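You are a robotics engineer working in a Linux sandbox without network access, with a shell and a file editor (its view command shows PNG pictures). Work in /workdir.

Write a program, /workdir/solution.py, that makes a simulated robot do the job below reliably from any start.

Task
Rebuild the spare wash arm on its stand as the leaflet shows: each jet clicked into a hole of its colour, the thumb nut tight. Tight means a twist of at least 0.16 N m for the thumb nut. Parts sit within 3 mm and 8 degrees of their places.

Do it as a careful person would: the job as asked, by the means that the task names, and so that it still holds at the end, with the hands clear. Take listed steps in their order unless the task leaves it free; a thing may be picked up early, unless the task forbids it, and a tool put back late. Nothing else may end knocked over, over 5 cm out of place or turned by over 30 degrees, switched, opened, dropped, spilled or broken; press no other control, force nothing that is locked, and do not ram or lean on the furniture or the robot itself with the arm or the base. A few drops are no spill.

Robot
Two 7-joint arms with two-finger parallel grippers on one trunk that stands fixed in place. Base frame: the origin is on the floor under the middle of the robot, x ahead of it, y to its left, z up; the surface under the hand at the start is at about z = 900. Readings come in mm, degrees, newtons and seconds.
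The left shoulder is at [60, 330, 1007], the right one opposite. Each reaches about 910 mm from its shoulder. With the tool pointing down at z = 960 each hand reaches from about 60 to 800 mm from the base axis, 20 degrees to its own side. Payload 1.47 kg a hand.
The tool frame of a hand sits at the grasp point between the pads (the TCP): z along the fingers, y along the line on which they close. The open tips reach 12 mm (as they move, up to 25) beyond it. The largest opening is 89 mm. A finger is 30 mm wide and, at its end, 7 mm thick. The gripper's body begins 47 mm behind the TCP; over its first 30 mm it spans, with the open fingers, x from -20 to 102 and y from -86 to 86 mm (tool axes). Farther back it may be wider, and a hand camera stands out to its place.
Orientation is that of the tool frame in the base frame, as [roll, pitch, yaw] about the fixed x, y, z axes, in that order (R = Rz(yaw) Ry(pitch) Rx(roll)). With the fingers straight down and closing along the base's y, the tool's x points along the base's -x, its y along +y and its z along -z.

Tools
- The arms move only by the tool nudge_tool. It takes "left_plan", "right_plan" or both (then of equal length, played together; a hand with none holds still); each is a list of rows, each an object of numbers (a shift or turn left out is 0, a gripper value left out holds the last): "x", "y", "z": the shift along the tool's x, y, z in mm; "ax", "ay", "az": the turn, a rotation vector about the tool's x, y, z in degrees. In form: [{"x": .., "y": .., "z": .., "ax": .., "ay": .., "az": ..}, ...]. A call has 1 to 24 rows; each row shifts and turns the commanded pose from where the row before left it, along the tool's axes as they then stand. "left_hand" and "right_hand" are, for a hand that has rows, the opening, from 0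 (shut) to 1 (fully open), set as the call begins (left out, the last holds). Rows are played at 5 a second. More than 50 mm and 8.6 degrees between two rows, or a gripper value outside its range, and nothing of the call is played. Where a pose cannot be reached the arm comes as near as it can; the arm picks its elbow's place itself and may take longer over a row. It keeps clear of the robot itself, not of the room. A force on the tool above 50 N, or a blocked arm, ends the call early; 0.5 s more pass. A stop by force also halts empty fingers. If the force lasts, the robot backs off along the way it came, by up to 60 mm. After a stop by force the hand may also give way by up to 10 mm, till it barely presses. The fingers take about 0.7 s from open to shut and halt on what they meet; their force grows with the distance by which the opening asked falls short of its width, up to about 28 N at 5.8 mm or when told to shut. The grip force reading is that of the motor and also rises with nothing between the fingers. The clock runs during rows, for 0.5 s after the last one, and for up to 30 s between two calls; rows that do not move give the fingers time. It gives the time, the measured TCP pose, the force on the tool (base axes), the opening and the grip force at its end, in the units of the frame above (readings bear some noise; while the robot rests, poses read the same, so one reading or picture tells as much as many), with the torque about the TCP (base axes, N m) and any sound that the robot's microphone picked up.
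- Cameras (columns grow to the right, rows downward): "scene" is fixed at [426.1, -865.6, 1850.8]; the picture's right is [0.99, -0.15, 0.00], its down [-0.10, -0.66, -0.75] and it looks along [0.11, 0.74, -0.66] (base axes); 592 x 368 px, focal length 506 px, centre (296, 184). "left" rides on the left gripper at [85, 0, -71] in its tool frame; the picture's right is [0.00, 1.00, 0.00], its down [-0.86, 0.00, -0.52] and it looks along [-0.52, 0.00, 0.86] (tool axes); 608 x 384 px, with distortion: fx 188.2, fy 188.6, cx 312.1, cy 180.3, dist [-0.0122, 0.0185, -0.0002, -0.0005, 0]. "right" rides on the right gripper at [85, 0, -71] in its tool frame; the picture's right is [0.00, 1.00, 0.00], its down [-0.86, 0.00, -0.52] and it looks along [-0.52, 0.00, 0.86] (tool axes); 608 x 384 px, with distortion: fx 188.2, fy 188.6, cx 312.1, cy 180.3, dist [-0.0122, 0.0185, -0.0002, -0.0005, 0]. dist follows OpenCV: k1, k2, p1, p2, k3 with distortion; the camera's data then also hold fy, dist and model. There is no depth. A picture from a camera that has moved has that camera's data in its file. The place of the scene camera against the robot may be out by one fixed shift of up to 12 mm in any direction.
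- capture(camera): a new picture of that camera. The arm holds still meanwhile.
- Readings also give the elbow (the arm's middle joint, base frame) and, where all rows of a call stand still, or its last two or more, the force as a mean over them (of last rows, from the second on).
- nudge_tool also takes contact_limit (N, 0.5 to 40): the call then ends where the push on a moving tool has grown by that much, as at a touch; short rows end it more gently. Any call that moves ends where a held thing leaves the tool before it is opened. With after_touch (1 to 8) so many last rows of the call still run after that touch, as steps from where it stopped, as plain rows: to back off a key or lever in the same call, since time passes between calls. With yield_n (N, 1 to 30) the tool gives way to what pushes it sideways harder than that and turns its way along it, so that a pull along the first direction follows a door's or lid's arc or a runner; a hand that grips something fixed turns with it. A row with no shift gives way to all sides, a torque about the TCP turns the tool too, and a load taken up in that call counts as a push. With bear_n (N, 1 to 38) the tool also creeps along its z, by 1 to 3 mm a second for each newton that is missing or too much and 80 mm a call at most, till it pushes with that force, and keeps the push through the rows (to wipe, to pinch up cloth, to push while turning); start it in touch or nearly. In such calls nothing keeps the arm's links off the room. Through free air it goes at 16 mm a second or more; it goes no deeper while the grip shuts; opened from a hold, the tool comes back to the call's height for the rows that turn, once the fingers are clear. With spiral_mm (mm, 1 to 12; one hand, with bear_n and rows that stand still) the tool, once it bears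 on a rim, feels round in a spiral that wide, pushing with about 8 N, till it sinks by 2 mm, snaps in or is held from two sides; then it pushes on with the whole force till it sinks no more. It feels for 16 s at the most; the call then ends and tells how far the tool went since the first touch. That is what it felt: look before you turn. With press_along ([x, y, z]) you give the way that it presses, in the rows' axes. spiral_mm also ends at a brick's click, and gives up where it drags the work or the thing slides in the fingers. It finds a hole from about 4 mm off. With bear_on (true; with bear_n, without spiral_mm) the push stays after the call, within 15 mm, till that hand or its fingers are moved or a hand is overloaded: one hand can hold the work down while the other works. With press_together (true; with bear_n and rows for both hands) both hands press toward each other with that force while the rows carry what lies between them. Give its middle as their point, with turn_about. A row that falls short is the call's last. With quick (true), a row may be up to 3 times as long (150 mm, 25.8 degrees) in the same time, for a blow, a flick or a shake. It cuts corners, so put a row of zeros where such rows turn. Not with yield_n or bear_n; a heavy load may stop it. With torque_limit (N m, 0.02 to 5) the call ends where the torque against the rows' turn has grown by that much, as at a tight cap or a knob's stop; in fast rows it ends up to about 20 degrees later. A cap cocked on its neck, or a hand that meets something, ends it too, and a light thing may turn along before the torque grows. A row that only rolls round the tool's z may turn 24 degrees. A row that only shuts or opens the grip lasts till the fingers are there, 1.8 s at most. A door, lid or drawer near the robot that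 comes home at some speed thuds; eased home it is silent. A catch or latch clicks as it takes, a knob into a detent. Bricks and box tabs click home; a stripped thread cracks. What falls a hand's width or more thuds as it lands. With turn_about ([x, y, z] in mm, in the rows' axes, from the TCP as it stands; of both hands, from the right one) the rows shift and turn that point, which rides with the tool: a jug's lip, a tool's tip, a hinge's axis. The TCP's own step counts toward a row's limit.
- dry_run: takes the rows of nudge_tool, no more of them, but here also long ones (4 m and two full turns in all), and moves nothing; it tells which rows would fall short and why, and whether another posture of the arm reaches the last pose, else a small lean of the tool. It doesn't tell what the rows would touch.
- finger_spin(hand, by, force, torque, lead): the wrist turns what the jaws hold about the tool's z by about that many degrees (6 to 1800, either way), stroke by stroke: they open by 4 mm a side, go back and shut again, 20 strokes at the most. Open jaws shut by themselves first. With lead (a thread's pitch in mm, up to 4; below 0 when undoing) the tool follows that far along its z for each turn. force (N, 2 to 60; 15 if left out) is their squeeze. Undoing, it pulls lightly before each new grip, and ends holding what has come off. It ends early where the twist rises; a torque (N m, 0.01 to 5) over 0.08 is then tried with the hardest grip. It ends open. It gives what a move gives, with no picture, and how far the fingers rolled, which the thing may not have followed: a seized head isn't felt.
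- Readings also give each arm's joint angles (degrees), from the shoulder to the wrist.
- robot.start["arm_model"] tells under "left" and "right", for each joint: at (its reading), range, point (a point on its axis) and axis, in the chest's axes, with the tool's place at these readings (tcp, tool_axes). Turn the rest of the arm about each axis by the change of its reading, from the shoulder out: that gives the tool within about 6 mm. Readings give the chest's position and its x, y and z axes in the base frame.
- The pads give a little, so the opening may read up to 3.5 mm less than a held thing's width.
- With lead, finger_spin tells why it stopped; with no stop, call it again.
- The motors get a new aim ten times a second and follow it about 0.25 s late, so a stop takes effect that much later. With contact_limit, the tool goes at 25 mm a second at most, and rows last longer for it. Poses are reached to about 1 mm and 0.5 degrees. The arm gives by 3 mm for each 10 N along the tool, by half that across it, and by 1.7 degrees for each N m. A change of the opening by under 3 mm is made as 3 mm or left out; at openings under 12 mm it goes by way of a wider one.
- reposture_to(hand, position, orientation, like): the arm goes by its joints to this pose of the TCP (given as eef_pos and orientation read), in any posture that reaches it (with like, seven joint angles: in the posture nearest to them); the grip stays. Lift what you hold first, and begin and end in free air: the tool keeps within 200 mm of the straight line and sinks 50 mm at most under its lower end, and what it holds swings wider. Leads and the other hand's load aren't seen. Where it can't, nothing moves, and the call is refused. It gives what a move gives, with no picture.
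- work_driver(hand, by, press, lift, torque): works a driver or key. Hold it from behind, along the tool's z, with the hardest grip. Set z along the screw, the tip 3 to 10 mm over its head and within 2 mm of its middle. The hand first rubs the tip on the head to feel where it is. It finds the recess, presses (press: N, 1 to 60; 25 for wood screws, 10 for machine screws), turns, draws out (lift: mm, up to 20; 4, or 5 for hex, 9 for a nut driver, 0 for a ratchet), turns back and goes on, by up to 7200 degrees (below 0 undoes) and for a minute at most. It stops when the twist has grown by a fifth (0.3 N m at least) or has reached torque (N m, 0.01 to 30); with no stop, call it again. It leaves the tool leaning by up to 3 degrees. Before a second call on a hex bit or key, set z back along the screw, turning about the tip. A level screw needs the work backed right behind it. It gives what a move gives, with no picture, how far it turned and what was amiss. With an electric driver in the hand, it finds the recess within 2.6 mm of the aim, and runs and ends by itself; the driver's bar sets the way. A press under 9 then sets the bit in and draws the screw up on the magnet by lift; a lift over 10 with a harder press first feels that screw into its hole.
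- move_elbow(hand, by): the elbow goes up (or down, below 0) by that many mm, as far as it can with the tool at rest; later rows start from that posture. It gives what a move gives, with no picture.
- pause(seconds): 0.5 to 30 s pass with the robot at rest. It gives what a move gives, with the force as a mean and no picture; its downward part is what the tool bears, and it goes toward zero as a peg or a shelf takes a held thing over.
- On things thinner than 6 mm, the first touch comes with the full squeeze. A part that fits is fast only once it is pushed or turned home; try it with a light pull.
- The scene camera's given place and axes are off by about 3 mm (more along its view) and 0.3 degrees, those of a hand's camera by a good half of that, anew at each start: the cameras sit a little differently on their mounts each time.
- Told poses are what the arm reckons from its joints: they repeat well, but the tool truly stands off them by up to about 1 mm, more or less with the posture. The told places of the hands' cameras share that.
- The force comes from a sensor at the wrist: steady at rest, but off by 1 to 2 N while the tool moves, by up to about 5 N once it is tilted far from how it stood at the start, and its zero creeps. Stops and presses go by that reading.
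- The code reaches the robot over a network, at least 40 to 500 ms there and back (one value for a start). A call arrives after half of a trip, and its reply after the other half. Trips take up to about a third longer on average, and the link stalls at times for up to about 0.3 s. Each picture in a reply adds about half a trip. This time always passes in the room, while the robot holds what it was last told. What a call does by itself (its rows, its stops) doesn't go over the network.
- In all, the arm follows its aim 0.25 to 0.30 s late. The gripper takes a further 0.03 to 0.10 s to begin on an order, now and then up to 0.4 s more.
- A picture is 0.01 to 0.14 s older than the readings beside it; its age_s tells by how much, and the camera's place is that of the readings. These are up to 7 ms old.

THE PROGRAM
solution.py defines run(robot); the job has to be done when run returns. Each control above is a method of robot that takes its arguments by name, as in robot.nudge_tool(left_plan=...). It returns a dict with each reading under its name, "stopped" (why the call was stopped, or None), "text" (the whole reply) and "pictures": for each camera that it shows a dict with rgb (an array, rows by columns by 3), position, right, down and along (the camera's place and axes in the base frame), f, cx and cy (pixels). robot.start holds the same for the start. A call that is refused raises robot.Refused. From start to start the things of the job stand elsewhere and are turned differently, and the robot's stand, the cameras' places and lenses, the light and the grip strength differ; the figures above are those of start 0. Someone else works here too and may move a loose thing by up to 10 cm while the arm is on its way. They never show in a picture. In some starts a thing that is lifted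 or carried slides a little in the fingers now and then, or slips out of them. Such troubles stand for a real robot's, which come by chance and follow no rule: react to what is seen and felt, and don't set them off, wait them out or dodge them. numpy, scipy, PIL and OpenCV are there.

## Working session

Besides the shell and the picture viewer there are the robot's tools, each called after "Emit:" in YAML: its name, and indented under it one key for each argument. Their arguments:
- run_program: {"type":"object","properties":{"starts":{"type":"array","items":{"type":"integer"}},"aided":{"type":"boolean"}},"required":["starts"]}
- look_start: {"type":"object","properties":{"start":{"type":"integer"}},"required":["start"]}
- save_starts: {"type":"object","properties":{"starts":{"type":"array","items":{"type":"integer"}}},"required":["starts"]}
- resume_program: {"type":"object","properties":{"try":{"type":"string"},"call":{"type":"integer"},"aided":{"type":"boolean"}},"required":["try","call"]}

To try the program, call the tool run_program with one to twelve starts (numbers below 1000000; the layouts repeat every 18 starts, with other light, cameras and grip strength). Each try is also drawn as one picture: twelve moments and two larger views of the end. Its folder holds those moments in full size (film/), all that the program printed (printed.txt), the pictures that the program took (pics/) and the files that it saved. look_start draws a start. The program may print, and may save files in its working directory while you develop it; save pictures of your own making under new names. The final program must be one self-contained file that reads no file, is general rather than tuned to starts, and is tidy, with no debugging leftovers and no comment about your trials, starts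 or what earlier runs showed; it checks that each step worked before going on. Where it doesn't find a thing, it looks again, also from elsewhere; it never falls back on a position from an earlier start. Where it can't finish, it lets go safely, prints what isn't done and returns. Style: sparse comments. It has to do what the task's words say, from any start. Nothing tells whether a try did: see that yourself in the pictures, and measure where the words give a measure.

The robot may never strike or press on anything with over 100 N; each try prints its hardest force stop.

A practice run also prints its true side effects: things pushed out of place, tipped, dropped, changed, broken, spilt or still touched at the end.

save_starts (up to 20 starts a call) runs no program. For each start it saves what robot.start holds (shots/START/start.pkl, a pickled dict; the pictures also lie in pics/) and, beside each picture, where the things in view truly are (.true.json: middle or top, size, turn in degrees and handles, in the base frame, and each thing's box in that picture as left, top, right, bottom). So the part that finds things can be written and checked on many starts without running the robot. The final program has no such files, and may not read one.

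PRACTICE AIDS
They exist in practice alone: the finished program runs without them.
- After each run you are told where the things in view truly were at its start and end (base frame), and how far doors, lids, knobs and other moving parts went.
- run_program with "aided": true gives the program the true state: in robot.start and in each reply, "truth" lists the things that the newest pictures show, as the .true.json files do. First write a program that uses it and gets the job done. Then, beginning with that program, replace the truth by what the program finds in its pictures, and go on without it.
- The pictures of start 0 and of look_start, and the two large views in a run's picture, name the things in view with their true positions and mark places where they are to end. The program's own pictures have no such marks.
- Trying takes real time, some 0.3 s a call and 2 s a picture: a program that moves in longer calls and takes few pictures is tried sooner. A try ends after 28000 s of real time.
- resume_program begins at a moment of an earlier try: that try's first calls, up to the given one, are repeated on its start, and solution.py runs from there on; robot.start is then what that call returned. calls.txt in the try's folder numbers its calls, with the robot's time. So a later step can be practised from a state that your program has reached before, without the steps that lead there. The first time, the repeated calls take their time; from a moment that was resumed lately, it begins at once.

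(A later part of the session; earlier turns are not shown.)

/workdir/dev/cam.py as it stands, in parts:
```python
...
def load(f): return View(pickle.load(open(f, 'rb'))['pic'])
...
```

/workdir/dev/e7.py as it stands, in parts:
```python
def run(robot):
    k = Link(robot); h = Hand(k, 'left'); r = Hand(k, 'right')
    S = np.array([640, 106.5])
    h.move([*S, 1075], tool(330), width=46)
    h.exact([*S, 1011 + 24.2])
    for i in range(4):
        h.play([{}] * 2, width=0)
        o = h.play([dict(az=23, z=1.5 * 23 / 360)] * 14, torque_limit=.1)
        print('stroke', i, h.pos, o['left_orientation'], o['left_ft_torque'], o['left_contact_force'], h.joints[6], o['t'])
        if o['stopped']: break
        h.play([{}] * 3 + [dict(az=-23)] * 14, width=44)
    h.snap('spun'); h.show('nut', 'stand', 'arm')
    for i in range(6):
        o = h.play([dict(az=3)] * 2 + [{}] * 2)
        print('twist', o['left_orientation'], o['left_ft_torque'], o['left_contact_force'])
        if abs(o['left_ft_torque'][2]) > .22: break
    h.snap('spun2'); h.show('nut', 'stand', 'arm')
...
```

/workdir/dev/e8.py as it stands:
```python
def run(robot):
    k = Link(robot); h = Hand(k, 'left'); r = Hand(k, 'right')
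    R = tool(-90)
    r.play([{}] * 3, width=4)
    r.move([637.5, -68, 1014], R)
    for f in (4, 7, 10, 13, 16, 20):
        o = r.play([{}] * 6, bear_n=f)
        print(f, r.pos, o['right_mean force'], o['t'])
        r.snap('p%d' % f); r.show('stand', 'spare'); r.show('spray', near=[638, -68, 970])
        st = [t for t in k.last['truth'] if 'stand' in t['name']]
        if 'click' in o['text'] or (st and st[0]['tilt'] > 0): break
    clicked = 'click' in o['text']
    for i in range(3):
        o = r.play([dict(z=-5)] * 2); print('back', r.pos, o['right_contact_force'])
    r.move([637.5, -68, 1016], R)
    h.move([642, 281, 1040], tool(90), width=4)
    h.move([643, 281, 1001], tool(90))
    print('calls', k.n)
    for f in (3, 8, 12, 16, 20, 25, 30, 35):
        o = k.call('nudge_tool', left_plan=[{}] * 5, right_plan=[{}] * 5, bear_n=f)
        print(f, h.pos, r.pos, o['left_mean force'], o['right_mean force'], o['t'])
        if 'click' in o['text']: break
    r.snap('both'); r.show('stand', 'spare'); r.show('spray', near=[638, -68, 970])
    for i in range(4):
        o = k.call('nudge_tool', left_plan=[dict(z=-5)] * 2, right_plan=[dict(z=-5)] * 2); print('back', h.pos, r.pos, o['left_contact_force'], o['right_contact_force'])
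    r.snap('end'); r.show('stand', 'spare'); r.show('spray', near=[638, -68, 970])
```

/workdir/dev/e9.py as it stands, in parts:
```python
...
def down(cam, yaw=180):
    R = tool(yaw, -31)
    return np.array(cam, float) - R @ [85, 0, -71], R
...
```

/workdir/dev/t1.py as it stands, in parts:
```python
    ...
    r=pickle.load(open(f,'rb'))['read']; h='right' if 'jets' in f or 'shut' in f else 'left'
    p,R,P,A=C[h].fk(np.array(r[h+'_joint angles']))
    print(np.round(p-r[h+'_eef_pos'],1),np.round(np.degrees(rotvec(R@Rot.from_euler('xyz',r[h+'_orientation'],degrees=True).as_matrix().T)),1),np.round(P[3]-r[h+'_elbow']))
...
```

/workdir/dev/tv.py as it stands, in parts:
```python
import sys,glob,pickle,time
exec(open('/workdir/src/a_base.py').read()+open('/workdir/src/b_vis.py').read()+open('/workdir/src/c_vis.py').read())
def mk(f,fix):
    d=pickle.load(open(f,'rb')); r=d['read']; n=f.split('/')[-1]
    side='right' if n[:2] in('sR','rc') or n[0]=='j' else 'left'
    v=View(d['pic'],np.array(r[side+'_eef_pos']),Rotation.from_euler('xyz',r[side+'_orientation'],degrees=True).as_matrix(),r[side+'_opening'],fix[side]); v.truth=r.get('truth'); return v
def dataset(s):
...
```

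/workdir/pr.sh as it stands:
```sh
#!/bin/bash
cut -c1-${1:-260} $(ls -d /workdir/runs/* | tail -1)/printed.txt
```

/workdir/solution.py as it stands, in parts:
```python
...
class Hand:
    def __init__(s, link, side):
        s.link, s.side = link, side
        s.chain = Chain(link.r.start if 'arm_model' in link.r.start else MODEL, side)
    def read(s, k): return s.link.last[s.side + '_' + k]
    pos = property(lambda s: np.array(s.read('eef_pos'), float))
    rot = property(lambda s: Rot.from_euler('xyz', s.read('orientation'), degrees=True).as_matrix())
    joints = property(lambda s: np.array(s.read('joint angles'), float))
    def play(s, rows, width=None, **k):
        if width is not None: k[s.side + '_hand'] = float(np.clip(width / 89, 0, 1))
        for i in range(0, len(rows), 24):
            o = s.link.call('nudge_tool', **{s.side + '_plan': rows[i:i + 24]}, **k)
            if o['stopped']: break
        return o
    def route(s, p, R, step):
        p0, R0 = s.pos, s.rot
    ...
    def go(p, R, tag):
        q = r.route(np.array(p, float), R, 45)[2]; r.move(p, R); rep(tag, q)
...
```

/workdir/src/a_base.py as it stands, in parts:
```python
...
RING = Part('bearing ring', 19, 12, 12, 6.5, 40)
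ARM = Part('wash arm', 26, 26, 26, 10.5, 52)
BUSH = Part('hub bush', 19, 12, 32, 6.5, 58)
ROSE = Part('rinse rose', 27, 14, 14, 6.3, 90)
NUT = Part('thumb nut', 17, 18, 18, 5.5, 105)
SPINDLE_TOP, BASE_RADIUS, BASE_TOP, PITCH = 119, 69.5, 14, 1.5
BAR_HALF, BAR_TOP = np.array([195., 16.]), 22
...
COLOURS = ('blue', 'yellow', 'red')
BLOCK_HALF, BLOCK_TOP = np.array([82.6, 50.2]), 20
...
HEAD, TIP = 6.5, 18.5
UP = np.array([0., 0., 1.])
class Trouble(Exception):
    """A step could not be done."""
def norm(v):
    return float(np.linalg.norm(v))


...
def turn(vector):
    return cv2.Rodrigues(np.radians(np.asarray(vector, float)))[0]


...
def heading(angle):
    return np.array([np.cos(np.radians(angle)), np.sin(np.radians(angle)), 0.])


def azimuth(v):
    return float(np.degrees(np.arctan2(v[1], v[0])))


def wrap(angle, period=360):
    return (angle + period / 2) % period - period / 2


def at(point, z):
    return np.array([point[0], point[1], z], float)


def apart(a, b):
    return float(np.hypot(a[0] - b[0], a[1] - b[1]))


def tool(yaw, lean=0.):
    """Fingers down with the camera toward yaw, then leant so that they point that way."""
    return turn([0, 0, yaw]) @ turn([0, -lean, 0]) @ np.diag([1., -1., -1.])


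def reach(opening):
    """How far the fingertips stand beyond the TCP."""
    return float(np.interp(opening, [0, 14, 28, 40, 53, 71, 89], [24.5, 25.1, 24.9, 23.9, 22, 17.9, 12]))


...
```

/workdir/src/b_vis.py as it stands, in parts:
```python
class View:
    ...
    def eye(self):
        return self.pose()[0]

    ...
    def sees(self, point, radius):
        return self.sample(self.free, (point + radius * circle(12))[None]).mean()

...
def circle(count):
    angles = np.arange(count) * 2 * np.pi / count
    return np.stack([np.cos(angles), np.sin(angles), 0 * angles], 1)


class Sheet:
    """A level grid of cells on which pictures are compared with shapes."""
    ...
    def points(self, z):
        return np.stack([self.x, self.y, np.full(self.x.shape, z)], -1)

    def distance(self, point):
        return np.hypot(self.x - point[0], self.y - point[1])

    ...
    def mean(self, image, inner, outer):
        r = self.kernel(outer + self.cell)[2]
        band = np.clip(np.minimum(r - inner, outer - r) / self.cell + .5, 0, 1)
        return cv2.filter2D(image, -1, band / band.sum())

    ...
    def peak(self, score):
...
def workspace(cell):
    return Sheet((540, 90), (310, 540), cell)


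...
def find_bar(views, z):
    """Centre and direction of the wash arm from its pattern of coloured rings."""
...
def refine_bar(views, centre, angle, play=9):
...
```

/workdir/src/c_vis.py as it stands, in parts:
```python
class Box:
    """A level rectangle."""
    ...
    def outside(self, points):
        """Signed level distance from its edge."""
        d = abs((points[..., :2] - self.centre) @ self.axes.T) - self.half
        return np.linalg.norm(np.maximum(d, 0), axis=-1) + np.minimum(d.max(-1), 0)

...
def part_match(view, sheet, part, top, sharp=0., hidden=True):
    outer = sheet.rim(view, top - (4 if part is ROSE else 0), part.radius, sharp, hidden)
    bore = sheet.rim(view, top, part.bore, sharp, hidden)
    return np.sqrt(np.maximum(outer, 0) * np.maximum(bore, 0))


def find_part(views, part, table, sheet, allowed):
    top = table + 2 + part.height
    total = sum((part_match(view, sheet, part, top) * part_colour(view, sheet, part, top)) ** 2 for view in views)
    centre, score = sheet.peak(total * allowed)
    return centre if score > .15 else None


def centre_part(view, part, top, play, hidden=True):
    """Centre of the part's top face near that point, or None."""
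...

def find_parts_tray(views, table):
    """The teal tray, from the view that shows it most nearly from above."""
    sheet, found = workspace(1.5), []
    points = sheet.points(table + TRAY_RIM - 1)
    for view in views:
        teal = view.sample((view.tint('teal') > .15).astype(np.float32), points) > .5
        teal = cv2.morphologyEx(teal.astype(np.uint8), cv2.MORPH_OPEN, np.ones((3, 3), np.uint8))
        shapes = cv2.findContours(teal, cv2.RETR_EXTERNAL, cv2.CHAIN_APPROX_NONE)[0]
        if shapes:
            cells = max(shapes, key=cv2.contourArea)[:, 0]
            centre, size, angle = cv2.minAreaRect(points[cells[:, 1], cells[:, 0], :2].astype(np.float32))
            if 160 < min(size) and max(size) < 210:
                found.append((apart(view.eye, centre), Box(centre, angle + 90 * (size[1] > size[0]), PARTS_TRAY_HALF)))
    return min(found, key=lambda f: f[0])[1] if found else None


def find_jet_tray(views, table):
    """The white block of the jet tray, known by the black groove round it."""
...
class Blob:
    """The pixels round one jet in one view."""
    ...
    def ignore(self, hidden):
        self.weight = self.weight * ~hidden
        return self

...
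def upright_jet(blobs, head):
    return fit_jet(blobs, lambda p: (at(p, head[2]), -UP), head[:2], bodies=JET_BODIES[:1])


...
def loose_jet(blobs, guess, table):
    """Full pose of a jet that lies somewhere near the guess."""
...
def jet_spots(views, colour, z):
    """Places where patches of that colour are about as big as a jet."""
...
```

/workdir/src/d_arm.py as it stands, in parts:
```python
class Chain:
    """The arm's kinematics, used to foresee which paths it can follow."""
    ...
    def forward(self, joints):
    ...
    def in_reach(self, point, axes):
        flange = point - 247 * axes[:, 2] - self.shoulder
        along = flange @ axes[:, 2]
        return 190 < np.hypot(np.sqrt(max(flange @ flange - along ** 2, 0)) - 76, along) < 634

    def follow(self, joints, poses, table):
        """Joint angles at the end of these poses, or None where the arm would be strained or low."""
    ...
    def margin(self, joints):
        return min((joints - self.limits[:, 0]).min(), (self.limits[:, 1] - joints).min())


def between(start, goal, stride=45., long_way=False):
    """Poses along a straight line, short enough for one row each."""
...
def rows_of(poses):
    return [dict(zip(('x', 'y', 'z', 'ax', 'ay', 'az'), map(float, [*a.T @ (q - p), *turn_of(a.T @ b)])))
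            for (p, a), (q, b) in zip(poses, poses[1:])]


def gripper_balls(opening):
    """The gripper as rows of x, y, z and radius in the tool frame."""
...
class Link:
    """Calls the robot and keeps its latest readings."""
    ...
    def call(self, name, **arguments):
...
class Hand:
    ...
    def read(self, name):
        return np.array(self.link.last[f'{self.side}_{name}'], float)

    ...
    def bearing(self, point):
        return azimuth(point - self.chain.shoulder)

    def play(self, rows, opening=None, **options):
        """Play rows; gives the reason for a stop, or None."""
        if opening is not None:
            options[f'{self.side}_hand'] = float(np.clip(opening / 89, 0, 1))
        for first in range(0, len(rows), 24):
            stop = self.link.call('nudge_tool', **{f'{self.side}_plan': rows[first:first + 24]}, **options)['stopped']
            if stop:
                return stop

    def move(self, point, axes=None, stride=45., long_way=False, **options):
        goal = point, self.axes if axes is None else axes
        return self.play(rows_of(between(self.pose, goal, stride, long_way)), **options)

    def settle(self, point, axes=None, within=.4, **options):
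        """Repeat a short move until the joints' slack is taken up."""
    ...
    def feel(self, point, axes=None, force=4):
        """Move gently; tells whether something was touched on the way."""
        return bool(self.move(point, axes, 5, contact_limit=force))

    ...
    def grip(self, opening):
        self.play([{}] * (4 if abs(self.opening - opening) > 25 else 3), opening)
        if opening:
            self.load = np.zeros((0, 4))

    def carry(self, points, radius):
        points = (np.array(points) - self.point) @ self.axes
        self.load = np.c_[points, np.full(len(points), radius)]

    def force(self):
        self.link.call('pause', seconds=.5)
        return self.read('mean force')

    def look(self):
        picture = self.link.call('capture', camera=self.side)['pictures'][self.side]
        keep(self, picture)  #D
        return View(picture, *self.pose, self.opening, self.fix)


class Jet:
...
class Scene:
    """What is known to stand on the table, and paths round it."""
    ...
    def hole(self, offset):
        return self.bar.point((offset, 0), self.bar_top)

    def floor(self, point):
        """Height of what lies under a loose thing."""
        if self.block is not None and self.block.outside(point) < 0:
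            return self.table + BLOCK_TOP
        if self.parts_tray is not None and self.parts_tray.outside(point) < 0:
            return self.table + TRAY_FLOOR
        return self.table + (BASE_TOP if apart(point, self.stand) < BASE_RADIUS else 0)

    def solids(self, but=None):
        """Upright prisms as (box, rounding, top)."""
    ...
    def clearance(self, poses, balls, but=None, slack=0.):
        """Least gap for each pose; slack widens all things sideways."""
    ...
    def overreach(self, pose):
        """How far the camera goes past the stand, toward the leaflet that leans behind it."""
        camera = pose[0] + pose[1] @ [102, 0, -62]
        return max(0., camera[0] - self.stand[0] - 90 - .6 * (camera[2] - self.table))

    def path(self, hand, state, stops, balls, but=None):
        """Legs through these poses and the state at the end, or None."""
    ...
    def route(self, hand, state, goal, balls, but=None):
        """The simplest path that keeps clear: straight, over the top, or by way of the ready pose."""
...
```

```bash
cd /workdir/src; cat > e_job.py <<'E'

class Slipped(Trouble):
    """The held thing has left the fingers."""


Grasp = namedtuple('Grasp', 'point axes opening')
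CAMERA, CAMERA_LEAN = np.array([85., 0., -71.]), 31
SURVEY = {'left': ((520, 380), (520, 170)), 'right': ((520, -30), (530, -240))}
WIDER_SURVEY = {'left': ((640, 400), (640, 200), (420, 330), (420, 90), (560, -20)),
                'right': ((640, -110), (640, -330), (420, -330), (400, -90), (470, 110), (500, 300))}


class Bench:
    """Moving about and looking."""

    def __init__(self, robot):
        self.link = Link(robot)
        self.left, self.right = Hand(self.link, 'left'), Hand(self.link, 'right')
        self.scene = Scene(900.)

    def state(self, hand):
        return hand.pose, hand.read('joint angles')

    def try_travel(self, hand, point, axes, opening=None, but=None):
        for _ in range(3):
            balls = np.r_[gripper_balls(hand.opening), hand.load]
            if opening is not None and abs(opening - hand.opening) > 3:
                balls = np.r_[balls, gripper_balls(opening)]
            found = self.scene.route(hand, self.state(hand), (point, axes), balls, but)
            if not found:
                return False
            for stop, long_way in found[0]:
                halted = hand.move(*stop, long_way=long_way, opening=opening)
                self.check_hold(hand)
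                if halted or norm(hand.point - stop[0]) > 10:
                    note('travel fell short', stop[0], hand.point, hand.read('joint angles'))  #D
                    break
            else:
                return True
        return False

    def travel(self, hand, point, axes, opening=None, but=None):
        if not self.try_travel(hand, point, axes, opening, but):
            self.unwind(hand)
            if not self.try_travel(hand, point, axes, opening, but):
                raise Trouble(f'the {hand.side} hand finds no clear way')

    def unwind(self, hand):
        """Back to the ready pose with the elbow up."""
        note('unwind', hand.side, hand.point, hand.read('joint angles'))  #D
        point, axes = hand.ready
        if not self.try_travel(hand, point, axes):
            hand.rise(self.scene.table + 170)
            hand.move(point + 40 * UP, stride=30)
        orientation = Rotation.from_matrix(axes).as_euler('xyz', degrees=True)
        try:
            self.link.call('reposture_to', hand=hand.side, position=(point + 40 * UP).tolist(),
                           orientation=orientation.tolist(), like=[15, -20, 0, 112, 0, 75, 0])
        except self.link.robot.Refused:
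            hand.move(point, axes)
        self.check_hold(hand)

    def check_hold(self, hand):
        if len(hand.load) and hand.opening < 5:
            hand.load = hand.load[:0]
            raise Slipped('a part slipped out of the fingers')

    def park(self, hand):
        if norm(hand.point - hand.rest[0]) > 20:
            self.travel(hand, *hand.rest)

    def overlook(self, hand, eye):
        """A picture straight down from that place, or None where the hand cannot go."""
        for swing in (0, .5, 1):
            axes = tool(swing * hand.bearing(eye), CAMERA_LEAN)
            if self.try_travel(hand, eye - axes @ CAMERA, axes, None if len(hand.load) else 89):
                return hand.look()

    def survey(self, hand, places):
        self.park(self.right if hand is self.left else self.left)
        views = []
        for place in places[hand.side]:
            view = self.overlook(hand, at(place, self.scene.table + 300))
            if view is None:
                self.unwind(hand)
                view = self.overlook(hand, at(place, self.scene.table + 300))
            views += [view] if view else []
        return views

    def free_spots(self, hand, xs, ys):
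        """Places on the bare table with their distance to the nearest thing."""
        spots = np.array([(x, y, self.scene.table) for x in xs for y in ys], float)
        room = np.min([box.outside(spots) - rounding for box, rounding, _ in self.scene.solids()], 0)
        worth = np.minimum(room, 110) - .15 * abs(np.linalg.norm(spots - hand.chain.shoulder, axis=1) - 450)
        return [spots[i] for i in np.argsort(-worth) if room[i] > 45]

    def find_stand(self, hand, views):
        rough = find_stand(views, self.scene.table, workspace(1.5))
        if rough is None:
            rough = find_stand(views + self.survey(hand, WIDER_SURVEY), self.scene.table, workspace(1.5))
        if rough is None:
            raise Trouble('the stand is not found')
        self.scene.stand = rough

    def centre_stand(self, hand):
        scene = self.scene
        for height in (235, 280, 235):
            view = self.overlook(hand, scene.stand + height * UP)
            rough = view and find_stand([view], scene.table, Sheet(scene.stand, 200, 1.5))
            if rough is None:
                self.find_stand(hand, self.survey(hand, SURVEY))
            elif apart(rough, scene.stand) > 12:
                scene.stand = rough
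            else:
                exact = centre_stand(view, rough)
                scene.stand = rough if exact is None else exact
                if exact is not None:
                    break
        truth('stand', scene.stand)  #D

    def find_arm(self, views):
        found = find_bar(views, self.scene.table + BAR_TOP)
        found = found and refine_bar(views, *found, 12)
        if found:
            self.scene.bar = Box(*found, BAR_HALF)
        return bool(found)

    def touch_table(self, hand):
        for spot in self.free_spots(hand, (350, 380), range(0, 400 * hand.out, 40 * hand.out))[:3]:
            axes = tool(hand.bearing(spot))
            self.travel(hand, spot + 55 * UP, axes, 0)
            touched = hand.feel(spot + 5 * UP, force=3)
            height = hand.point[2] - reach(0)
            hand.rise(spot[2] + 60)
            if touched:
                return height
        raise Trouble('the table top is not found')

    def calibrate(self, hand, views):
        """Correct the camera's mount from pictures of the wash arm taken with the wrist turned."""
        scene = self.scene
        self.park(self.right if hand is self.left else self.left)
        hand.table = scene.table = self.touch_table(hand)
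        for height in (150, 190, 150):
            spot = min((scene.hole(-95), scene.hole(95)), key=lambda p: apart(p, hand.chain.shoulder))
            spot = spot - max(0, apart(spot, hand.chain.shoulder) - 580) * heading(hand.bearing(spot))
            close = []
            for roll in (120, 0, -120):
                if self.try_travel(hand, at(spot, scene.table + height), tool(hand.bearing(spot) + roll), 89):
                    close.append(hand.look())
            fix = calibrate(close + views, scene.hole(0), scene.bar.angle) if len(close) > 1 else None
            note('fix', hand.side, hand.table, fix)  #D
            if fix is not None:
                hand.fix[:] = fix
                return
            views = self.survey(hand, SURVEY)
            self.find_arm(views + close)
        raise Trouble(f'the {hand.side} camera cannot be calibrated')

    def get_bearings(self):
        for hand in (self.right, self.left):
            self.travel(hand, *hand.rest)
        views = {hand: self.survey(hand, SURVEY) for hand in (self.left, self.right)}
        every = views[self.left] + views[self.right]
        if not self.find_arm(every) and not self.find_arm(every + self.survey(self.left, WIDER_SURVEY)):
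            raise Trouble('the wash arm is not found')
        self.find_stand(self.left, every)
        for hand in (self.right, self.left):
            self.calibrate(hand, views[hand])
        self.find_arm(every)
        self.find_stand(self.left, every)
        self.list_jets(views[self.right])
        self.list_parts(every[:3])
        self.centre_stand(self.left)

    def list_parts(self, views):
        scene, sheet = self.scene, workspace(1.5)
        scene.parts_tray = find_parts_tray(views, scene.table) or scene.parts_tray
        allowed = sheet.distance(scene.stand) > 30
        if ARM not in scene.mounted:
            allowed &= scene.bar.outside(sheet.points(0)) > 12
        scene.parts = {}
        for part in (BUSH, NUT, ROSE, RING):
            centre = None if part in scene.mounted else find_part(views, part, scene.table, sheet, allowed)
            if centre is not None:
                scene.parts[part] = at(centre, scene.floor(centre) + part.height)
                allowed &= sheet.distance(centre) > 25
                truth(part.name, centre)  #D

    def jet_blobs(self, views, colour, point):
        """The pixels round a jet, without those where something may hide it."""
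        scene, blobs = self.scene, []
        for view in views:
            if view.sees(point, 8) > .9 and apart(view.eye, point) < 1.1 * (view.eye[2] - point[2]):
                blob = Blob(view, colour, point)
                hidden = view.free[blob.where] < 1
                if scene.block is not None and scene.block.outside(point) > 0:
                    hidden |= scene.block.outside(blob.level(scene.table + BLOCK_TOP)) < 0
                blob.ignore(hidden & (blob.cover < .5))
                blob.ignore(scene.bar.outside(blob.level(scene.bar_top)) < (6 if ARM in scene.mounted else 0))
                if blob.weight.mean() > .4:
                    blobs.append(blob)
        return blobs

    def measure_jet(self, views, colour, spot):
        scene = self.scene
        if scene.block is not None and scene.block.outside(spot) < -6:
            head = at(spot, scene.table + BLOCK_TOP + HEAD)
            blobs = self.jet_blobs(views, colour, head)
            score, head, axis = upright_jet(blobs, head) if blobs else (0, head, -UP)
            if score > .72:
                return Jet(colour, head, axis, racked=True)
        blobs = self.jet_blobs(views, colour, at(spot, scene.table + 13))
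        if blobs:
            score, head, axis = loose_jet(blobs, at(spot, scene.table + 13), scene.table)
            if score > .6 and 2 < head[2] - scene.table < 40:
                return Jet(colour, head, axis)

    def list_jets(self, views):
        scene = self.scene
        scene.block = find_jet_tray(views, scene.table) or scene.block
        scene.jets = []
        for colour in COLOURS:
            for spot in jet_spots(views, colour, scene.table + 18):
                jet = self.measure_jet(views, colour, spot)
                if jet and all(norm(jet.head - other.head) > 12 for other in scene.jets):
                    scene.jets.append(jet)
        note('jets', [jet.colour[0] + 'LR'[jet.racked] for jet in scene.jets])  #D

    def bear(self, hands, limit, enough):
        """Push straight down in small steps until enough() or the force limit, then ease off."""
        rest = [hand.force()[2] for hand in hands]
        depth = push = 0.

        def shift(dz, rows, still):
            return self.link.call('nudge_tool', **{
                f'{hand.side}_plan': [dict(zip('xyz', map(float, hand.axes[2] * dz / rows)))] * rows + [{}] * still
                for hand in hands})['stopped']

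        while depth < 75 and push < limit and not enough():
            step = np.clip((limit + 2 - push) / 3.5, 1.2, 5)
            depth += step
            if shift(-step, 2, 2):
                break
            push = max(hand.read('mean force')[2] - zero for hand, zero in zip(hands, rest))
        lowest = [hand.point for hand in hands]
        note('bear', push, depth, [hand.read('mean force') for hand in hands])  #D
        shift(depth, int(depth / 5) + 1, 0)
        return lowest


def holding_pose(part, foot, yaw, lean):
    """Tool pose for holding a round part by its rim, its foot at that point."""
    axes, aside = tool(yaw, lean), -10 * min(1, lean / 20)
    tips = part.height - part.thick + {ARM: 10, NUT: 5}.get(part, 1.5) + (15 + aside) * np.sin(np.radians(lean))
    return foot + tips * UP - axes @ [aside, 0, reach(2 * part.radius)], axes


def turned(pose, centre, angle, drop=0.):
    rotation = turn(angle * UP)
    return centre + rotation @ (pose[0] - centre) - drop * UP, rotation @ pose[1]


class Hub(Bench):
    """The left hand's work: the parts on the spindle."""

    def roomy_angle(self, jets):
        """The arm's angle on the stand that leaves these jets the most room."""
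        def worth(angle):
            bar = Box(self.scene.stand, angle, BAR_HALF)
            return sum(min(bar.outside(jet.head), 80) for jet in jets) - .5 * abs(angle - 98)

        return max(range(70, 121, 2), key=worth)

    def plan_part(self, part, foot):
        """A grasp, and the yaw at which that grasp puts the part on the spindle."""
        hand, scene = self.left, self.scene
        balls = gripper_balls(2 * part.radius + 16)
        over, seat = scene.stand + (SPINDLE_TOP + 8) * UP, scene.stand + (part.seat + 10) * UP
        swings = sorted(range(-120, 121, 15), key=abs)
        if part is ARM:
            yaws = [scene.bar.angle + flip + skew for flip in (0, 180) for skew in (0, -15, 15)]
            spin = self.roomy_angle([jet for jet in scene.jets if not jet.racked]) - scene.bar.angle
        else:
            yaws = [hand.bearing(foot) + swing for swing in swings]

        def cost(option):
            lean, yaw = option
            skew = abs(wrap(yaw - scene.bar.angle, 180)) if part is ARM else 0
            return (lean / 8 + abs(wrap(yaw - hand.bearing(foot))) / 40 + skew / 5
                    + scene.overreach(holding_pose(part, foot, yaw, lean)) / 25)

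        for slack, (lean, yaw) in product((4, 1), sorted(product((0, 10, 20, 30, 40), yaws), key=cost)):
            grasp = holding_pose(part, foot, yaw, lean)
            above = grasp[0] + (part.thick + 22) * UP, grasp[1]
            if scene.clearance(between(above, grasp, 12), balls, part, slack).min() < .5:
                continue
            ends = [yaw + spin, yaw + spin + 180] if part is ARM else [hand.bearing(over) + s for s in swings[:5]]
            ends = [end for end in ends if hand.chain.in_reach(*holding_pose(part, over, end, lean))]
            there = ends and scene.route(hand, self.state(hand), above, balls)
            lifted = there and scene.path(hand, there[1], [grasp, above], balls, part)
            for end in ends if lifted else ():
                top, bottom = holding_pose(part, over, end, lean), holding_pose(part, seat, end, lean)
                carried = scene.route(hand, lifted[1], top, balls, part)
                rest = between(top, bottom)
                if part is NUT:
                    rest += [turned(bottom, seat, a) for a in [*range(0, 60, 8), *range(48, -60, -8)]]
                if carried and hand.chain.follow(carried[1][1], rest, scene.table) is not None:
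                    return yaw, lean, end

    def see_part(self, part):
        """The part's foot in a new picture, if it is still about where it was."""
        scene, view = self.scene, self.left.look()
        if part is ARM:
            found = refine_bar([view], scene.hole(0), scene.bar.angle)
            if found and abs(found[1] - scene.bar.angle) < 4:
                scene.bar = Box(*found, BAR_HALF)
                return at(found[0], scene.table)
            return None
        top = centre_part(view, part, scene.parts[part], 8)
        if top is not None:
            scene.parts[part] = top
            return top - part.height * UP

    def search_part(self, part):
        views = []
        for places in (SURVEY, WIDER_SURVEY):
            views += self.survey(self.left, places)
            found = ARM in self.scene.mounted or self.find_arm(views)
            self.list_parts(views)
            if found if part is ARM else part in self.scene.parts:
                return
        raise Trouble(f'the {part.name} is not found')

    def pick_part(self, part):
        """Lift the part; gives the pose over the spindle and its foot in the tool frame, or None."""
        hand, scene = self.left, self.scene
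        if part is not ARM and part not in scene.parts:
            return None
        foot = at(scene.bar.centre, scene.table) if part is ARM else scene.parts[part] - part.height * UP
        plan = self.plan_part(part, foot)
        if not plan:
            self.unwind(hand)
            plan = self.plan_part(part, foot)
        if not plan:
            raise Trouble(f'the {part.name} cannot be reached')
        yaw, lean, end = plan
        note('plan', part.name, wrap(yaw), lean, wrap(end))  #D
        point, axes = holding_pose(part, foot, yaw, lean)
        self.travel(hand, point + (part.thick + 22) * UP, axes, 2 * part.radius + 16)
        foot = self.see_part(part)
        if foot is None:
            return None
        truth(part.name, foot)  #D
        point = holding_pose(part, foot, yaw, lean)[0]
        hand.settle(point + (part.thick + 4) * UP, axes, .7, contact_limit=5)
        blocked = hand.feel(point, axes) and hand.point[2] > point[2] + 3
        if not blocked:
            hand.settle(point, axes, .6, contact_limit=5)
            hand.grip(0)
        if blocked or abs(hand.opening + 1.5 - 2 * part.radius) > 4.5:
            note('missed', blocked, hand.opening)  #D
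            hand.grip(2 * part.radius + 16)
            hand.rise(point[2] + part.thick + 25)
            return None
        held = (foot - hand.point) @ hand.axes * [1, 0, 1]
        if part is ARM:
            hand.carry([scene.bar.point((s, 0), scene.table + 16) for s in range(-180, 181, 15)], 18)
            self.arm_in_hand = heading(scene.bar.angle) @ hand.axes
            scene.bar = Box((-999, 0), 0, BAR_HALF)
        else:
            hand.carry([foot + part.height / 2 * UP, *(foot + 6 * UP + (part.radius - 6) * circle(6))],
                       max(7, part.height / 2))
            del scene.parts[part]
        hand.rise(point[2] + part.thick + 24)
        self.check_hold(hand)
        return tool(end, lean), held

    def check_in_hand(self, view, part, held):
        """Where the part's foot now is in the tool frame."""
        foot = view.tcp + view.axes @ held
        if part is ARM:
            direction = view.axes @ self.arm_in_hand
            found = refine_bar([view], foot + BAR_TOP * UP, azimuth(direction))
            seen = found and found[0] - BAR_TOP * UP
        else:
            seen = held_part(view, part, foot + part.height * UP)
            seen = None if seen is None else seen - part.height * UP
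        note('in hand', part.name, None if seen is None else seen - foot)  #D
        return held if seen is None else (seen - view.tcp) @ view.axes

    def put_on(self, part, axes, held):
        """Lower the held part over the spindle; tells whether it went down."""
        hand, scene = self.left, self.scene

        def place(height):
            return scene.stand + height * UP - axes @ held

        def height():
            return (hand.point + hand.axes @ held)[2] - scene.table

        if part is ARM:
            self.travel(hand, place(SPINDLE_TOP + 25) - [100, 0, 0], axes)
        for _ in range(3):
            self.travel(hand, place(SPINDLE_TOP + 12), axes)
            view = hand.look()
            stand = find_stand([view], scene.table, Sheet(scene.stand, 200, 1.5))
            if stand is None or apart(stand, scene.stand) < 6:
                break
            self.centre_stand(hand)
        held = self.check_in_hand(view, part, held)
        truth(part.name, view.tcp + view.axes @ held, foot=True)  #D
        goal, enough = {RING: (50, 56), ARM: (48, 58), BUSH: (62, 86), ROSE: (85, 95), NUT: (108, 117)}[part]
        hand.settle(place(SPINDLE_TOP + 3), axes, contact_limit=4)
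        for _ in range(4):
            hand.feel(at(hand.point, place(goal)[2]), axes)
            note('lowered', part.name, height(), hand.read('contact_force'))  #D
            self.check_hold(hand)
            if height() < enough:
                return True
            hand.play([{}] * 3, bear_n=10, spiral_mm=4, press_along=(-hand.axes[2]).tolist())
            note('spiral', height(), hand.point + hand.axes @ held - scene.stand)  #D
        hand.rise(place(SPINDLE_TOP + 15)[2])
        return False

    def mount(self, part):
        hand, scene = self.left, self.scene
        for _ in range(6):
            try:
                hold = self.pick_part(part)
                for _ in range(3 if hold else 0):
                    if self.put_on(part, *hold):
                        return self.finish_part(part, hold[1])
                    self.centre_stand(hand)
                if hold:
                    raise Trouble(f'the {part.name} does not go on the spindle')
            except Slipped:
                note('SLIPPED', part.name)  #D
            self.search_part(part)
        raise Trouble(f'the {part.name} cannot be picked up')

    def finish_part(self, part, held):
        hand, scene = self.left, self.scene
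        if part is NUT:
            self.screw_down(held)
        if part is ARM:
            angle = azimuth(hand.axes @ self.arm_in_hand) % 180
            scene.bar = Box(scene.stand, angle, BAR_HALF)
        hand.grip(2 * part.radius + 14)
        if part is BUSH:
            self.press_bush()
        scene.mounted.append(part)
        hand.rise(scene.table + SPINDLE_TOP + 42)

    def press_bush(self):
        """Press the flange home with a fingertip on each side of the spindle."""
        hand, scene = self.left, self.scene
        axes, seated = hand.axes, scene.table + BUSH.seat + BUSH.height
        corner = axes @ [-15 * min(1, abs(axes[2, 0]) / .1), 0, reach(20)]
        hand.rise(hand.point[2] + BUSH.thick + 4)
        hand.settle(at(scene.stand, hand.point[2]) - corner * [1, 1, 0], axes, 1, opening=20, contact_limit=4)
        hand.grip(20)
        for limit in (30, 42):
            hand.feel(at(hand.point, seated - corner[2] - 2))
            lowest, = self.bear([hand], limit, lambda: False)
            note('bush top', lowest[2] + corner[2] - seated)  #D
            if lowest[2] + corner[2] < seated + 1.8:
                return
        raise Trouble('the hub bush does not go home')

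    def twist(self, centre):
        """Torque that the nut takes, in N m."""
        hand = self.left
        return hand.read('ft_torque')[2] + np.cross(hand.point - centre, hand.read('contact_force'))[2] / 1000

    def swing(self, centre, sense, step, most, drop=0., **options):
        """Turn the hand about the spindle as far as the arm comfortably goes; gives the angle and any stop."""
        hand = self.left
        upright = hand.axes[2, 2] < -.997
        step = step if upright else min(step, 8)
        poses, joints = [hand.pose], hand.read('joint angles')
        for angle in np.arange(step, most + 1, step):
            pose = turned(hand.pose, centre, sense * angle, drop * angle / 360)
            joints = hand.chain.follow(joints, [pose], self.scene.table)
            if joints is None or hand.chain.margin(joints) < 12 and angle > 30:
                break
            poses.append(pose)
        rows = [{'az': float(-sense * step), 'z': drop * step / 360}] * (len(poses) - 1) if upright else rows_of(poses)
        stop = hand.play(rows, **options)
        planned = step * len(rows)
        short = sense * azimuth((poses[-1][1] @ hand.axes.T)[:, 0]) % 360
        return planned - (short if short <= planned + 5 and stop else 0), stop

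    def tighten(self, centre):
        """Twist slowly with a fresh grip; tells whether the nut is tight."""
        hand = self.left
        hand.grip(2 * NUT.radius + 10)
        self.swing(centre, 1, 8, 32)
        hand.play([{}] * 2)
        rest = self.twist(centre)
        hand.grip(0)
        for _ in range(14):
            hand.play(rows_of([hand.pose, turned(hand.pose, centre, -2.5)]) + [{}] * 2)
            note('twist', round(self.twist(centre) - rest, 3))  #D
            if self.twist(centre) - rest > .27:
                return True
        return False

    def screw_down(self, held):
        hand, scene = self.left, self.scene
        foot = hand.point + hand.axes @ held
        lean, start, done = np.degrees(np.arcsin(hand.axes[2, 0])), foot[2], 0
        seat = scene.table + NUT.seat
        while done < 10 * 360:
            far = start - PITCH * (done + 320) / 360 > seat + 1.5
            angle, stop = self.swing(foot, -1, 23 if far else 10, 322, PITCH, torque_limit=.12)
            done += max(angle, 20)
            note('stroke', angle, done, stop, hand.read('ft_torque'), hand.read('contact_force'))  #D
            if stop and self.tighten(foot):
                if done < 3 * 360:
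                    raise Trouble('the thumb nut binds before it is down')
                return
            hand.grip(2 * NUT.radius + 10)
            self.swing(foot, 1, 23, 322)
            foot[2] = max(start - PITCH * done / 360, seat)
            hand.settle(*holding_pose(NUT, foot, azimuth(hand.axes[:, 0]), round(lean / 10) * 10), .7)
            hand.grip(0)
            if abs(hand.opening + 1.5 - 2 * NUT.radius) > 4.5:
                hand.grip(50)
                hand.rise(scene.table + SPINDLE_TOP + 42)
                raise Slipped('the thumb nut has come off')
        raise Trouble('the thumb nut does not get tight')

E
python3 - <<'E'
s=open('c_vis.py').read()
s=s.replace('''def find_parts_tray(views, table):''','''def held_part(view, part, top):
    """Top of a part in the fingers; its size in the picture tells whether it has slid up or down."""
    level = centre_part(view, part, top, 9, hidden=False)
    if level is None or apart(level, top) < 1.2:
        return level
    ray, found = (level - view.eye) / (level[2] - view.eye[2]), []
    for rise in np.arange(-8., 5):
        point = level + rise * ray
        sheet = Sheet(point, part.radius + 6, .4)
        centre, score = sheet.peak(part_match(view, sheet, part, point[2], .3, False) * (sheet.distance(point) < 2))
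        found.append((score * (1 - .002 * norm(at(centre, point[2]) - top) ** 2), at(centre, point[2])))
    return max(found, key=lambda f: f[0])[1]


def find_parts_tray(views, table):''')
open('c_vis.py','w').write(s)
E
cat > z_dev.py <<'E'

import pickle as _pk, time as _tm
np.set_printoptions(suppress=True, linewidth=220, precision=1)
_D = dict(n=0, k=0, link=None, t=0)
def _f(x):
    if isinstance(x, (float, np.floating)): return round(float(x), 2)
    if isinstance(x, np.ndarray): return str(x.round(1)).replace('  ', ' ')
    if isinstance(x, (list, tuple)): return '[' + ' '.join(str(_f(y)) for y in x) + ']'
    return x
def note(*a): print('#%d t%.0f' % (_D['n'], _D['t']), *[_f(x) for x in a], flush=True)
def trace(link, name, args, o):
    _D['n'] += 1; _D['link'] = link; _D['t'] = o.get('t', 0)
    ex = [l[:90] for l in o['text'].split('\n') if l.startswith('heard')]
    st = o.get('stopped')
    if ex or (st and 'contact_limit' not in args and 'torque_limit' not in args): note('   >', name, (st or '')[:120], ex)
def keep(hand, pic):
    L = hand.link.last
    _pk.dump(dict(pic=pic, side=hand.side, fix=hand.fix.copy(), read={k: v for k, v in L.items() if k != 'pictures'}), open('p%03d.pkl' % _D['n'], 'wb'))
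def _things(name): return [t for t in (_D['link'].last.get('truth') or []) if name in t['name']]
def truth(name, p, foot=False, axis=None):
    name = {'wash arm': 'spare wash'}.get(name, name)
    T = _things(name)
    if not T: return
    t = min(T, key=lambda t: apart(t['centre'], p)); e = np.array(p[:2]) - t['centre'][:2]
    if axis is not None: note('   err', name, p + 6 * axis - t['centre'], 'tilt', round(np.degrees(np.arccos(-axis[2]))), t['tilt'])
    else: note('   err', name, e, *(('dz', p[2] - t['foot_top_z'][0], 'tilt', t['tilt']) if foot else ()))
E
cat > x_test.py <<'E'

def run(robot):
    job = Hub(robot)
    try:
        job.get_bearings()
        for part in (RING, ARM, BUSH, ROSE, NUT):
            job.mount(part)
        job.survey(job.right, SURVEY)
        note('done', [(t['name'][:9], t['foot_top_z'][0], t['tilt']) for t in _things('') if t['foot_top_z'][0] > 925])
    except Trouble as e:
        note('TROUBLE', e)
E
cat a_base.py b_vis.py c_vis.py d_arm.py e_job.py x_test.py z_dev.py > ../solution.py; python3 -c "
import sys; sys.path.insert(0,'/workdir'); import solution"
```

```text
(no output)
```

Emit:
run_program:
  starts: [0]
  aided: true

```text
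start 0: the program ran to its end; ended at 82 s after 36 calls; force stops 0; side effects: none; picture: runs/012_start0/film.png
truly, at the start (base frame, mm): spindle stand middle [640.0, 106.0, 959.0], turned -87.0 degrees; bearing ring middle [589.0, 250.0, 906.0], turned 27.0 degrees; spare wash arm middle [495.0, 82.0, 913.0], turned -87.0 degrees; hub bush middle [675.0, 350.0, 920.0], turned -90.0 degrees; rinse rose middle [675.0, 428.0, 911.0], turned -90.0 degrees; thumb nut middle [585.0, 430.0, 913.0], turned -90.0 degrees; spray jet middle [607.0, -246.0, 920.0], turned -91.0 degrees; spray jet middle [585.0, -89.0, 909.0], turned -143.0 degrees; spray jet middle [593.0, -124.0, 909.0], turned 97.0 degrees; spray jet middle [652.0, -247.0, 920.0], turned -91.0 degrees; spray jet middle [699.0, -192.0, 920.0], turned -91.0 degrees; spray jet middle [562.0, -245.0, 920.0], turned -91.0 degrees; spray jet middle [697.0, -248.0, 920.0], turned -91.0 degrees; spray jet middle [642.0, -136.0, 909.0], turned -28.0 degrees; jet tray middle [631.0, -218.0, 910.0], turned -91.0 degrees
truly, at the end (base frame, mm): spindle stand middle [640.0, 106.0, 959.0], turned -87.0 degrees; bearing ring middle [589.0, 250.0, 906.0], turned 27.0 degrees; spare wash arm middle [495.0, 82.0, 913.0], turned -87.0 degrees; hub bush middle [675.0, 350.0, 920.0], turned -90.0 degrees; rinse rose middle [675.0, 428.0, 911.0], turned -90.0 degrees; thumb nut middle [585.0, 430.0, 913.0], turned -90.0 degrees; spray jet middle [607.0, -246.0, 920.0], turned -91.0 degrees; spray jet middle [585.0, -89.0, 909.0], turned -143.0 degrees; spray jet middle [593.0, -124.0, 909.0], turned 97.0 degrees; spray jet middle [652.0, -247.0, 920.0], turned -91.0 degrees; spray jet middle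 [699.0, -192.0, 920.0], turned -91.0 degrees; spray jet middle [562.0, -245.0, 920.0], turned -91.0 degrees; spray jet middle [697.0, -248.0, 920.0], turned -91.0 degrees; spray jet middle [642.0, -136.0, 909.0], turned -28.0 degrees; hub parts tray middle [630.0, 390.0, 911.0], turned -90.0 degrees
#22 t0 fix right 899.9 [ 2.9 -0.6 1.2 -0.2 -0.2 0.1]
#32 t0 fix left 899.4 [-1.9 0.3 5.1 -0. -0.  0. ]
#32 t0 jets [bR bR bL bR yL yR rR rL]
#32 t0    err hub bush [1.8 1.3]
#32 t0    err thumb nut [1. 1.3]
#32 t0    err rinse rose [1.8 0.9]
#32 t0    err bearing ring [-0.5 -0.4]
#34 t0    err stand [-0.7 0.9]
#34 t0 unwind left [ 607.  106.5 1029.8] [ 16.3  3.2  9.1 113.6 -22.4 36.8 40.4]
#36 t82 TROUBLE the bearing ring cannot be reached
```

```bash
cd /workdir; ./pr.sh 200 | tail -70
```

```text
#22 t0 fix right 899.9 [ 2.9 -0.6 1.2 -0.2 -0.2 0.1]
#32 t0 fix left 899.4 [-1.9 0.3 5.1 -0. -0.  0. ]
#32 t0 jets [bR bR bL bR yL yR rR rL]
#32 t0    err hub bush [1.8 1.3]
#32 t0    err thumb nut [1. 1.3]
#32 t0    err rinse rose [1.8 0.9]
#32 t0    err bearing ring [-0.5 -0.4]
#34 t0    err stand [-0.7 0.9]
#34 t0 unwind left [ 607.  106.5 1029.8] [ 16.3  3.2  9.1 113.6 -22.4 36.8 40.4]
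#36 t82 TROUBLE the bearing ring cannot be reached
```

```bash
cd /workdir/src; python3 - <<'E'
s=open('e_job.py').read()
s=s.replace("""            lifted = there and scene.path(hand, there[1], [grasp, above], balls, part)
            for end in ends if lifted else ():""","""            if not there or not hand.chain.in_reach(*grasp):
                continue
            for end in ends:""").replace("scene.route(hand, lifted[1], top, balls, part)","scene.route(hand, there[1], top, balls, part)")
s=s.replace("for height in (235, 280, 235):","for height in (255, 290, 255):")
open('e_job.py','w').write(s)
s=open('z_dev.py').read()
s=s.replace("o.get('t', 0)","o.get('t', _D['t'])")
open('z_dev.py','w').write(s)
E
cat > ../dev/mock.py <<'E'
import sys,glob,pickle,time,types
SRC=''.join(open('/workdir/src/'+f).read() for f in sorted(__import__('os').listdir('/workdir/src')) if f[0] in 'abcdef' and f.endswith('.py'))
exec(SRC+open('/workdir/src/z_dev.py').read())
class Fake:
    class Refused(Exception): pass
    def __init__(s):
        s.start=pickle.load(open('/workdir/shots/0/start.pkl','rb'))
        s.ch={k:Chain(s.start,k) for k in('left','right')}
        s.q={k:np.array(s.start[k+'_joint angles'],float) for k in s.ch}; s.op={'left':89,'right':89}
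        s.p={k:s.ch[k].forward(s.q[k])[:2] for k in s.ch}
    def reply(s):
        o=dict(stopped=None,text='',t=0)
        for k in s.ch:
            o[k+'_eef_pos']=s.p[k][0]; o[k+'_orientation']=Rotation.from_matrix(s.p[k][1]).as_euler('xyz',degrees=True); o[k+'_joint angles']=s.q[k]; o[k+'_opening']=s.op[k]
        return o
    def nudge_tool(s,**a):
        for k in s.ch:
            if k+'_hand' in a: s.op[k]=89*a[k+'_hand']
            for r in a.get(k+'_plan',[]):
                p,R=s.p[k]; g=lambda n:np.array([r.get(x,0.) for x in n])
                s.p[k]=(p+R@g('xyz'),R@turn(g(('ax','ay','az'))))
                q=s.ch[k].follow(s.q[k],[s.p[k]],800)
                if q is None: print('MOCK IK FAIL',k,s.p[k][0],s.q[k])
                else: s.q[k]=q
        return s.reply()
    def reposture_to(s,hand,position,orientation,like):
        p,R=np.array(position),Rotation.from_euler('xyz',orientation,degrees=True).as_matrix()
        s.q[hand]=s.ch[hand].follow(like,between(s.ch[hand].forward(np.array(like,float))[:2],(p,R)),800); s.p[hand]=(p,R); return s.reply()
def things(folder):
    T={}
    for f in sorted(glob.glob(folder+'/*.pkl'))[:4 if 'p0' in sorted(glob.glob(folder+'/*.pkl'))[0] else 99]:
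        for t in pickle.load(open(f,'rb'))['read']['truth']: T[t['name'] if t['name']!='spray jet' else tuple(t['centre'])]=t
    return T
def setup(cls,T):
    job=cls(Fake()); sc=job.scene
    sc.stand=at(T['spindle stand']['centre'],900); a=T['spare wash arm']; sc.bar=Box(a['centre'],a['yaw'],BAR_HALF)
    t=T['jet tray']; sc.block=Box(t['centre'],t['yaw']+90,BLOCK_HALF); t=T['hub parts tray']; sc.parts_tray=Box(t['centre'],t['yaw']+90,PARTS_TRAY_HALF)
    for p in (RING,BUSH,ROSE,NUT): sc.parts[p]=at(T[p.name]['centre'],T[p.name]['foot_top_z'][1])
    for h in (job.right,job.left): job.travel(h,*h.rest)
    return job
E
cat > /tmp/e.py <<'E'
exec(open('/workdir/dev/mock.py').read())
for f in ['012_start0']+['010_start%d'%s for s in (1,3,5,7,11,16)]:
    T=things('/workdir/runs/'+f); job=setup(Hub,T); sc=job.scene; o=f+' '; t=time.time()
    job.travel(job.left,*job.left.ready)
    for part in (RING,ARM,BUSH,ROSE,NUT):
        foot=at(sc.bar.centre,900) if part is ARM else sc.parts[part]-part.height*UP
        pl=job.plan_part(part,foot); o+=f"{part.name[-4:]} {None if pl is None else [round(wrap(x)) for x in pl]} "
        if pl:
            p,R=holding_pose(part,foot,*pl[:2]); job.travel(job.left,p+40*UP,R,2*part.radius+16); sc.parts.pop(part,0)
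            if part is ARM: sc.bar=Box(sc.stand,98,BAR_HALF)
            job.travel(job.left,*holding_pose(part,sc.stand+135*UP,pl[2],pl[1])); sc.mounted.append(part)
    print(o,round(time.time()-t,1))
E
python3 /tmp/e.py
```

```text
012_start0 ring [-9, 0, -21]  arm [-87, 0, 98] bush [2, 0, -21] rose [39, 10, -21]  nut [11, 0, -21]  0.3
010_start1 ring [-3, 0, -24]  arm [-97, 0, 98] bush [8, 0, -24] rose [30, 10, -24]  nut [18, 0, -24]  0.3
#48 t0 unwind left [613.4 233.4 971.8] [ 19.1 12.7 -13. 102.6 12.  58.9 -53.9]Traceback (most recent call last):
  File "/tmp/e.py", line 11, in <module>
    job.travel(job.left,*holding_pose(part,sc.stand+135*UP,pl[2],pl[1])); sc.mounted.append(part)
    ~~~~~~~~~~^^^^^^^^^^^^^^^^^^^^^^^^^^^^^^^^^^^^^^^^^^^^^^^^^^^^^^^^^^
  File "<string>", line 950, in travel
Trouble: the left hand finds no clear way
```

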